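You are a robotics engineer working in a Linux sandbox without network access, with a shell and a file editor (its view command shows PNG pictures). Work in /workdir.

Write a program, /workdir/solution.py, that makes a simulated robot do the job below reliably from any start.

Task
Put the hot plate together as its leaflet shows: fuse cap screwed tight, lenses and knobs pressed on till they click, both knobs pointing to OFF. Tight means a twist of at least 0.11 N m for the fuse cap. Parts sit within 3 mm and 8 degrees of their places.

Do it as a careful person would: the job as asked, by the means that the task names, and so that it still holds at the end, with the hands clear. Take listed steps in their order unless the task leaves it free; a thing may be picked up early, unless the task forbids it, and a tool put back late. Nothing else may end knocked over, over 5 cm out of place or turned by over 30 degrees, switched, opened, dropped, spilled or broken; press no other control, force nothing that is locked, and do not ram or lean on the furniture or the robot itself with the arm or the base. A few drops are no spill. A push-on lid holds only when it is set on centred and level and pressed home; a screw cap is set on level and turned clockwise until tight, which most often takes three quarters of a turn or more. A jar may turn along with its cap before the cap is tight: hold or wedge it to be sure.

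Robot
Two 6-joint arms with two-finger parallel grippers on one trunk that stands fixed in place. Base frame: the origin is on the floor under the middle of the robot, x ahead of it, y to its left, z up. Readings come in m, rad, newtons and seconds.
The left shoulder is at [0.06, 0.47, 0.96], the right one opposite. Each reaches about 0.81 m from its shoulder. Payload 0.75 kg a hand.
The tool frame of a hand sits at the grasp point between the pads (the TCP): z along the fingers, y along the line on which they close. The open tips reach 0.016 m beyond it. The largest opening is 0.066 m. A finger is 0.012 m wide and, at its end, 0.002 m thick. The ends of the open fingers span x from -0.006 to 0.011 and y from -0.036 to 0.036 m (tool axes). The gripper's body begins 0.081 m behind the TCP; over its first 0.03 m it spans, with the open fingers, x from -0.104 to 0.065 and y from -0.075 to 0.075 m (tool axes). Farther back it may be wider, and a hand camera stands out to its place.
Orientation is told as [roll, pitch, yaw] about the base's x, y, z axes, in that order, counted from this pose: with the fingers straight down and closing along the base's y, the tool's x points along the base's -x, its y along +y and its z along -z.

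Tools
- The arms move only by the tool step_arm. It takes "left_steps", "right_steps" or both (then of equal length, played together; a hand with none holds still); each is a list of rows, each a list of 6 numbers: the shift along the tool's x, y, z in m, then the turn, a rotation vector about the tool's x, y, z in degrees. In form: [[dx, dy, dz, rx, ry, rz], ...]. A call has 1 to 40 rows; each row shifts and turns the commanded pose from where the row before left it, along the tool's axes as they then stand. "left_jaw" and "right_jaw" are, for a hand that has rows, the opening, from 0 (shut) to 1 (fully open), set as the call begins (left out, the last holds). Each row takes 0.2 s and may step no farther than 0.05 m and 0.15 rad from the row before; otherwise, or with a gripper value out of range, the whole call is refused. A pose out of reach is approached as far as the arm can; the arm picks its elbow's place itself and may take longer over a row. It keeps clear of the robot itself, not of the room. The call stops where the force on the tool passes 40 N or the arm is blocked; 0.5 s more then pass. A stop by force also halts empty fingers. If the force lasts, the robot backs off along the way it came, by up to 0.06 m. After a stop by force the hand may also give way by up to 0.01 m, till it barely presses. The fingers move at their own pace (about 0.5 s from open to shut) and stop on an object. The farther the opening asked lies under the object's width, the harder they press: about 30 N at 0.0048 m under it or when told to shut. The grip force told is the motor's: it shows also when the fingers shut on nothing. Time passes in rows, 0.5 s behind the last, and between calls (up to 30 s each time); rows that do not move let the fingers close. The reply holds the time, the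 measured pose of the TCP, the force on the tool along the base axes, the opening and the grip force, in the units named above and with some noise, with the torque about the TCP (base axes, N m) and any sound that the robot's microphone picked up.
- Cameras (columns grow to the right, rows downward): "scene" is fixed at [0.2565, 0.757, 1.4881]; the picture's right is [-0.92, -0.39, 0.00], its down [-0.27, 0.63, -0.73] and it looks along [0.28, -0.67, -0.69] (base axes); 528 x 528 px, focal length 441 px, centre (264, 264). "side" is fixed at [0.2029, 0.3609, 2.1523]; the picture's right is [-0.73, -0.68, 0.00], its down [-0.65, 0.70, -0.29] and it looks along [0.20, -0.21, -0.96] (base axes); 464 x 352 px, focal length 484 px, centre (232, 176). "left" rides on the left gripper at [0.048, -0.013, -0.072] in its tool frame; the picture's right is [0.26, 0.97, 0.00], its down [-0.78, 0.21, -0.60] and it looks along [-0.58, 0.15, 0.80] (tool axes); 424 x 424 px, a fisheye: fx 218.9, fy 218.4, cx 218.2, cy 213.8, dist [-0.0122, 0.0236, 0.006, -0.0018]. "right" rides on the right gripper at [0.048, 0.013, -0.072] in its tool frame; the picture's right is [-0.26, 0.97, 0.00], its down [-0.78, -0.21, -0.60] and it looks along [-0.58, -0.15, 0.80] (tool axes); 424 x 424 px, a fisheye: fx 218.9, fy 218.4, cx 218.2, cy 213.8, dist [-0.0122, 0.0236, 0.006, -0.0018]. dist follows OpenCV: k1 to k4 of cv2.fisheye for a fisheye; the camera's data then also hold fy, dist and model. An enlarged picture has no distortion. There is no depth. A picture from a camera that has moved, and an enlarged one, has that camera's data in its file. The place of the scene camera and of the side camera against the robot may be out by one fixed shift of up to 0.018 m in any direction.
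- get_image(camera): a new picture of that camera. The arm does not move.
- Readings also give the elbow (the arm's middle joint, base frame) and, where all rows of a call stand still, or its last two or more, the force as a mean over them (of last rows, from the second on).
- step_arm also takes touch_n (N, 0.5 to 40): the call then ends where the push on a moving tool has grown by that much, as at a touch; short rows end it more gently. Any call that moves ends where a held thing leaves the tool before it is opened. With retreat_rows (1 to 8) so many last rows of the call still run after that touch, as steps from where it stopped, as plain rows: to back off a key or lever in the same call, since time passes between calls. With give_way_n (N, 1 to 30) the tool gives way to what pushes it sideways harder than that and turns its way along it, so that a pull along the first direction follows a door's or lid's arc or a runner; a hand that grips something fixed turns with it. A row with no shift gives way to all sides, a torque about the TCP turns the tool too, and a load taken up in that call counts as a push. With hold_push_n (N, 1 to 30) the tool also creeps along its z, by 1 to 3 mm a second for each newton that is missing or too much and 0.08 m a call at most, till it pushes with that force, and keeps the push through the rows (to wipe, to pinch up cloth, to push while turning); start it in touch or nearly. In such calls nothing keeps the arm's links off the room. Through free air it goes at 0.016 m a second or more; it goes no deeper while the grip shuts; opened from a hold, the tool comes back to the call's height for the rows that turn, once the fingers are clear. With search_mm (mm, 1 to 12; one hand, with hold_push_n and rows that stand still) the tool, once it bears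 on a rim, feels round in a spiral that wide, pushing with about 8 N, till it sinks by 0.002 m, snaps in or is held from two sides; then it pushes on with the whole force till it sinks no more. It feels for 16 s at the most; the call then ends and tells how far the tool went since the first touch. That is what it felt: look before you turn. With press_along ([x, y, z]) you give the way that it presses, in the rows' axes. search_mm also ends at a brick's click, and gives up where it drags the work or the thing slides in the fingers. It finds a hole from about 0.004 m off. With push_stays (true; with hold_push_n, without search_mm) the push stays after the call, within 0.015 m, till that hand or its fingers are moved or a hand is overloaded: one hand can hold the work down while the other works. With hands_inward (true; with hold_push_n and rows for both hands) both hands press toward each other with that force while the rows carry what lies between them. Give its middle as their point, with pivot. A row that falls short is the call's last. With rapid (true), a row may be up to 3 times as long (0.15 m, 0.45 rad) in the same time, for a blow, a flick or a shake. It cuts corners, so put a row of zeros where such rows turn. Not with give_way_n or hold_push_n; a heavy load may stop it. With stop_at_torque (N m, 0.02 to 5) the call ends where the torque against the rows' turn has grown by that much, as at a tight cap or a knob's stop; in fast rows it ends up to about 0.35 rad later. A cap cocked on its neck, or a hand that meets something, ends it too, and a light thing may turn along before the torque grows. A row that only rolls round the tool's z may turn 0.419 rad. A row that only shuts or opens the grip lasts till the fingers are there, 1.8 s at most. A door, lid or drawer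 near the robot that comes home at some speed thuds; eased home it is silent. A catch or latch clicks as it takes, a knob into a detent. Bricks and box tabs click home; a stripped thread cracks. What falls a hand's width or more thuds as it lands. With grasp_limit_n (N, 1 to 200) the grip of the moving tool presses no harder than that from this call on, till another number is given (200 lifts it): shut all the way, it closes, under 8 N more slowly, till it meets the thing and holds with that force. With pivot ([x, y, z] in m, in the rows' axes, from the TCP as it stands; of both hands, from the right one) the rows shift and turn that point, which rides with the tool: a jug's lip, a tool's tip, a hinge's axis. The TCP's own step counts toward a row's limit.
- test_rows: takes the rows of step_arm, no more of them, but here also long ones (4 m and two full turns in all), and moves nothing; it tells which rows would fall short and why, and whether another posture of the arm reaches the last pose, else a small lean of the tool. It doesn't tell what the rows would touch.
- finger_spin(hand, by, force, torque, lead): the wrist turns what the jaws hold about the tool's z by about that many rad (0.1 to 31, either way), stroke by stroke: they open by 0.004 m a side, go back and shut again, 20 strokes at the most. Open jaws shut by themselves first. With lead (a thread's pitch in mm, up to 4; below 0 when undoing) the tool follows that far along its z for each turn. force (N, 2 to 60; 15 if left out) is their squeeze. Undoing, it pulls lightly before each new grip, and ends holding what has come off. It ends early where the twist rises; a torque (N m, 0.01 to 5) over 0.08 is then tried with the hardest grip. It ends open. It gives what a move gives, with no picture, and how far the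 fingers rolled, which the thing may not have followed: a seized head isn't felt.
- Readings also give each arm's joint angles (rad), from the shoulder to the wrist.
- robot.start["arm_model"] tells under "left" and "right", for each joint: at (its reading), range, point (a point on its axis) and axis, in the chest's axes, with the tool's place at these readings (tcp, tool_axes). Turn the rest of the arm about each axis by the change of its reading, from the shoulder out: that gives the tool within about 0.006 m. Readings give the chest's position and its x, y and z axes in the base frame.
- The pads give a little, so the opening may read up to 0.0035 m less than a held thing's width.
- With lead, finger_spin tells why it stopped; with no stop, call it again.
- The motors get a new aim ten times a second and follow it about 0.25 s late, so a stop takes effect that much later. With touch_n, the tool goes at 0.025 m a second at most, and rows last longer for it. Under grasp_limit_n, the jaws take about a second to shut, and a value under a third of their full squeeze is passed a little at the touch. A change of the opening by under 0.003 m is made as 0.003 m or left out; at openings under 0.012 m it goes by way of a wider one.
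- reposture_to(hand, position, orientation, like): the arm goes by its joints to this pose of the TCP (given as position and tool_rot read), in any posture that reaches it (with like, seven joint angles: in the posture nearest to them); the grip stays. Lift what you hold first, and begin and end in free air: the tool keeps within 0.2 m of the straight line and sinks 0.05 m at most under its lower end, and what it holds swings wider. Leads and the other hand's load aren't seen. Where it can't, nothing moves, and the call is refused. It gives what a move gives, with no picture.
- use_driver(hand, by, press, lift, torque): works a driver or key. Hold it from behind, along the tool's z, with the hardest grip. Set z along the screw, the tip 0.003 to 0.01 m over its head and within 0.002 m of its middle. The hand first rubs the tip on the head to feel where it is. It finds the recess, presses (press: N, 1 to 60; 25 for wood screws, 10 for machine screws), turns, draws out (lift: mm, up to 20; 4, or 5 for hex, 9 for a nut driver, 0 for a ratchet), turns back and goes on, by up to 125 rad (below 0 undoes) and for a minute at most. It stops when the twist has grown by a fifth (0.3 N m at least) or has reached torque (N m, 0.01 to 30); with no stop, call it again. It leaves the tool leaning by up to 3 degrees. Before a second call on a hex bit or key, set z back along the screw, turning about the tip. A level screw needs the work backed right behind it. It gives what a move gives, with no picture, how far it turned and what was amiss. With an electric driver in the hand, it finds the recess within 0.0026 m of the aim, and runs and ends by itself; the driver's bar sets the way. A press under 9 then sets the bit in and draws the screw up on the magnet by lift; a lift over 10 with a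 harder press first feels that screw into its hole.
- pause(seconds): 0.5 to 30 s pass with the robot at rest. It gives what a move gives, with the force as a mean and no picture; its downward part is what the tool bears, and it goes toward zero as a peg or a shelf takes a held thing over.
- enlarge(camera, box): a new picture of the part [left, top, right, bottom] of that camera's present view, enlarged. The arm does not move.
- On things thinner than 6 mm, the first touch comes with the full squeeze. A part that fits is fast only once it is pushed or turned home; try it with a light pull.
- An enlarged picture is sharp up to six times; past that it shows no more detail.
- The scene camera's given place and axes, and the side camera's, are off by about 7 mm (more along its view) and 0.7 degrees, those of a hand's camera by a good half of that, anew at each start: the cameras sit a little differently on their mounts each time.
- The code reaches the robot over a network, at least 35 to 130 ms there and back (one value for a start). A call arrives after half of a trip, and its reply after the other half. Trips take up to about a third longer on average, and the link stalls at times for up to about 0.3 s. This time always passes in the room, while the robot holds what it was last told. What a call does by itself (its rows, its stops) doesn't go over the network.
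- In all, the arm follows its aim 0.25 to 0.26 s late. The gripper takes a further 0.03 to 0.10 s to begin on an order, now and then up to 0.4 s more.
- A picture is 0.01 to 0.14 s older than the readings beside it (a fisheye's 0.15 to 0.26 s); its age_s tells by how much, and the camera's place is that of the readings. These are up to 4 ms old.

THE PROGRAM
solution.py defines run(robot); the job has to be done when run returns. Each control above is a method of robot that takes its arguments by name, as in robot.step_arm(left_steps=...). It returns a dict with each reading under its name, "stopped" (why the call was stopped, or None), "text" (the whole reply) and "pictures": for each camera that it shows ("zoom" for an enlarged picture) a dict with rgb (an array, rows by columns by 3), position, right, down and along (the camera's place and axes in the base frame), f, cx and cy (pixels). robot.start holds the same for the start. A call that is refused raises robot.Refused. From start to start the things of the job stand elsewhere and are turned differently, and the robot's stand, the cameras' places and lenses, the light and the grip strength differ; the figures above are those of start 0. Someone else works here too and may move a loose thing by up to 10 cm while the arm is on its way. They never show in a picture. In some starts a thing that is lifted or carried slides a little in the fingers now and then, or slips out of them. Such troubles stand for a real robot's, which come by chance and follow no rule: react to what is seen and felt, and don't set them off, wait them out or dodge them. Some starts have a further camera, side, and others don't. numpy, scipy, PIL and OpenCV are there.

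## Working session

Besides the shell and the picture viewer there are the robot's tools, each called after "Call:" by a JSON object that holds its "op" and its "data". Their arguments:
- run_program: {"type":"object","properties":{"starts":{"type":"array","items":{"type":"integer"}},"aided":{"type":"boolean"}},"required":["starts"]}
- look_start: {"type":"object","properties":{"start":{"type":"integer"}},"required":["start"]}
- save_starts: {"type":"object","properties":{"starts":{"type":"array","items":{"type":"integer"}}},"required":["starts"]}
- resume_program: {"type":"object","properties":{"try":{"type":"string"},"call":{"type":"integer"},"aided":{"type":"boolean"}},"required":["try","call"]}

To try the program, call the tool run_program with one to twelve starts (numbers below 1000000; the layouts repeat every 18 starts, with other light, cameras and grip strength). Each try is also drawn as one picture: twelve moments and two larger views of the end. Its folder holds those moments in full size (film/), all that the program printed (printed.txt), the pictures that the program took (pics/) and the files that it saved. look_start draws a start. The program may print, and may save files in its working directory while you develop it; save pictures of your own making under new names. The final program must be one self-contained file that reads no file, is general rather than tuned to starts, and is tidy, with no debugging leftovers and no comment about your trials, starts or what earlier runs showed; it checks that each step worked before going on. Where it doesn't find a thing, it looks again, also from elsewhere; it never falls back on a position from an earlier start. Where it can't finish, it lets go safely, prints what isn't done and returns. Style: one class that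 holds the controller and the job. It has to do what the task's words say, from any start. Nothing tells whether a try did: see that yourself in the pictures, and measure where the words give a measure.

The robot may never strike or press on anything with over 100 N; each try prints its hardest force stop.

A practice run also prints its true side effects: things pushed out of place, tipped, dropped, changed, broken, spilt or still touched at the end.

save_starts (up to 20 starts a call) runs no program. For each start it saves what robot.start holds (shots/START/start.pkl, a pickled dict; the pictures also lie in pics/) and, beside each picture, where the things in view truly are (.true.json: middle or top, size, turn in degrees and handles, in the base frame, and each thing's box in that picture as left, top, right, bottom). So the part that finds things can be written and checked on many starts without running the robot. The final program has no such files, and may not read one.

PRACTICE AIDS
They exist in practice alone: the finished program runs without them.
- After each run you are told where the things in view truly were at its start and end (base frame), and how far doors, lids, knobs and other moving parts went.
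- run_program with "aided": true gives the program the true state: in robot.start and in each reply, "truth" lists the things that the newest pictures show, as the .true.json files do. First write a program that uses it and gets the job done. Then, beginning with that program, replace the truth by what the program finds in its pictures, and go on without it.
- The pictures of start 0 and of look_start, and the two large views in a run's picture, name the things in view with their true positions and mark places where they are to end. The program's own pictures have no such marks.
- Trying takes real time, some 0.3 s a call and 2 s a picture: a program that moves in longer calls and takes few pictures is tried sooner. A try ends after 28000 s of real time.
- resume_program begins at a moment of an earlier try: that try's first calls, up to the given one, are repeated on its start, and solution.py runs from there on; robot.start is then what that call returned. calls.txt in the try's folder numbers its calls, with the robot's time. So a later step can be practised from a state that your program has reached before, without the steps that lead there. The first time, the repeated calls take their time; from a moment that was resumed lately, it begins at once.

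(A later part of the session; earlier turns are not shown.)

View /workdir/tmp/lens19806.png

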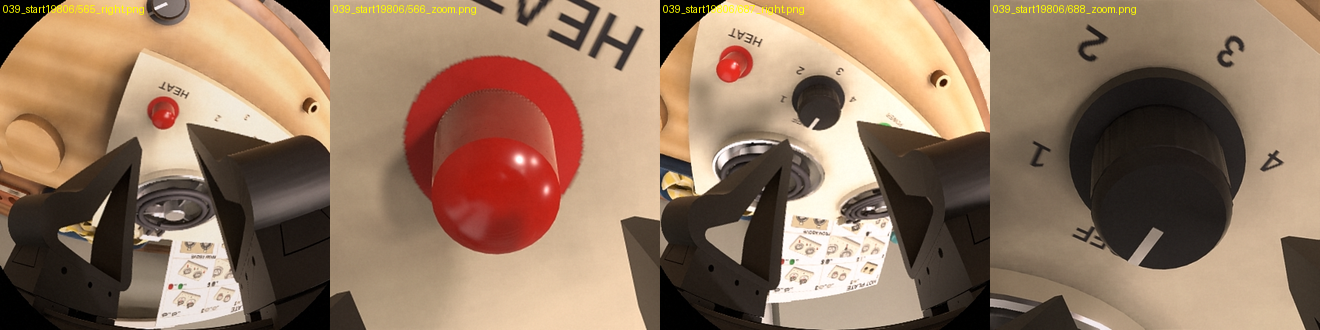

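View /workdir/tmp/knob12600.png

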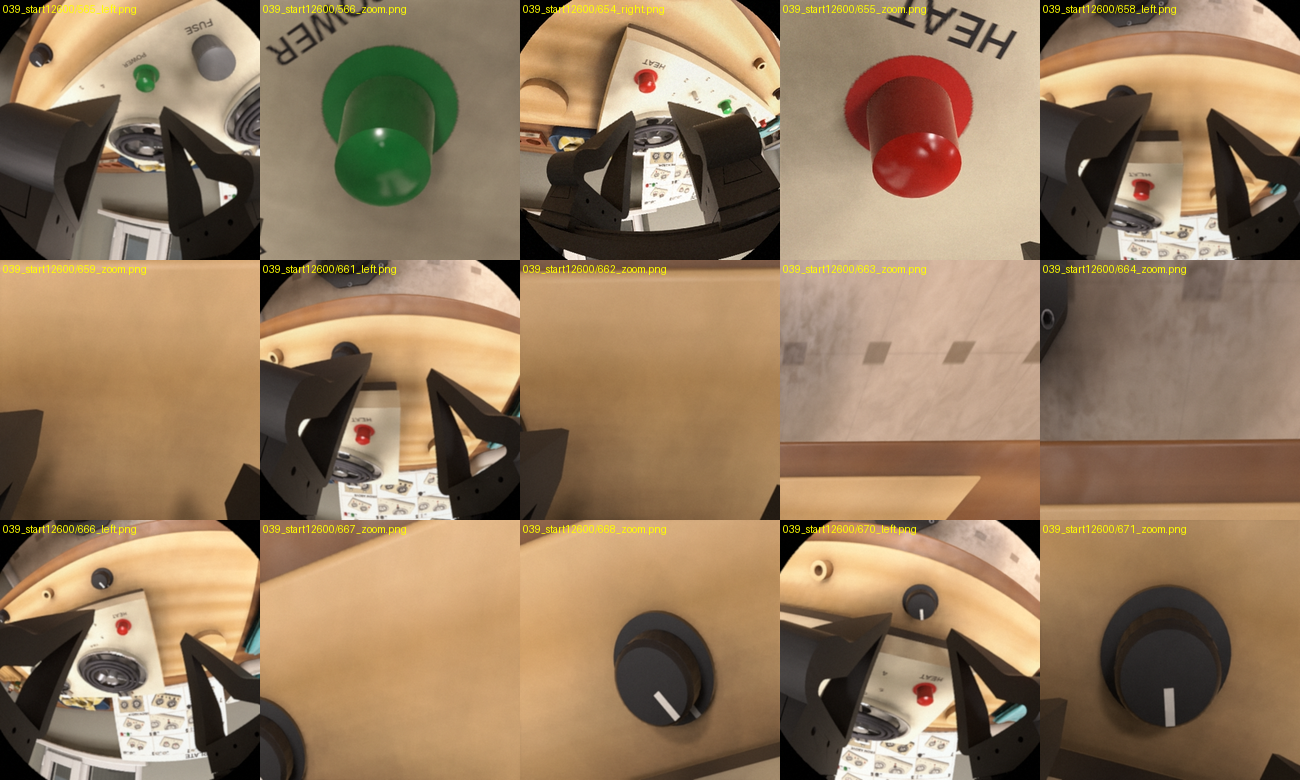

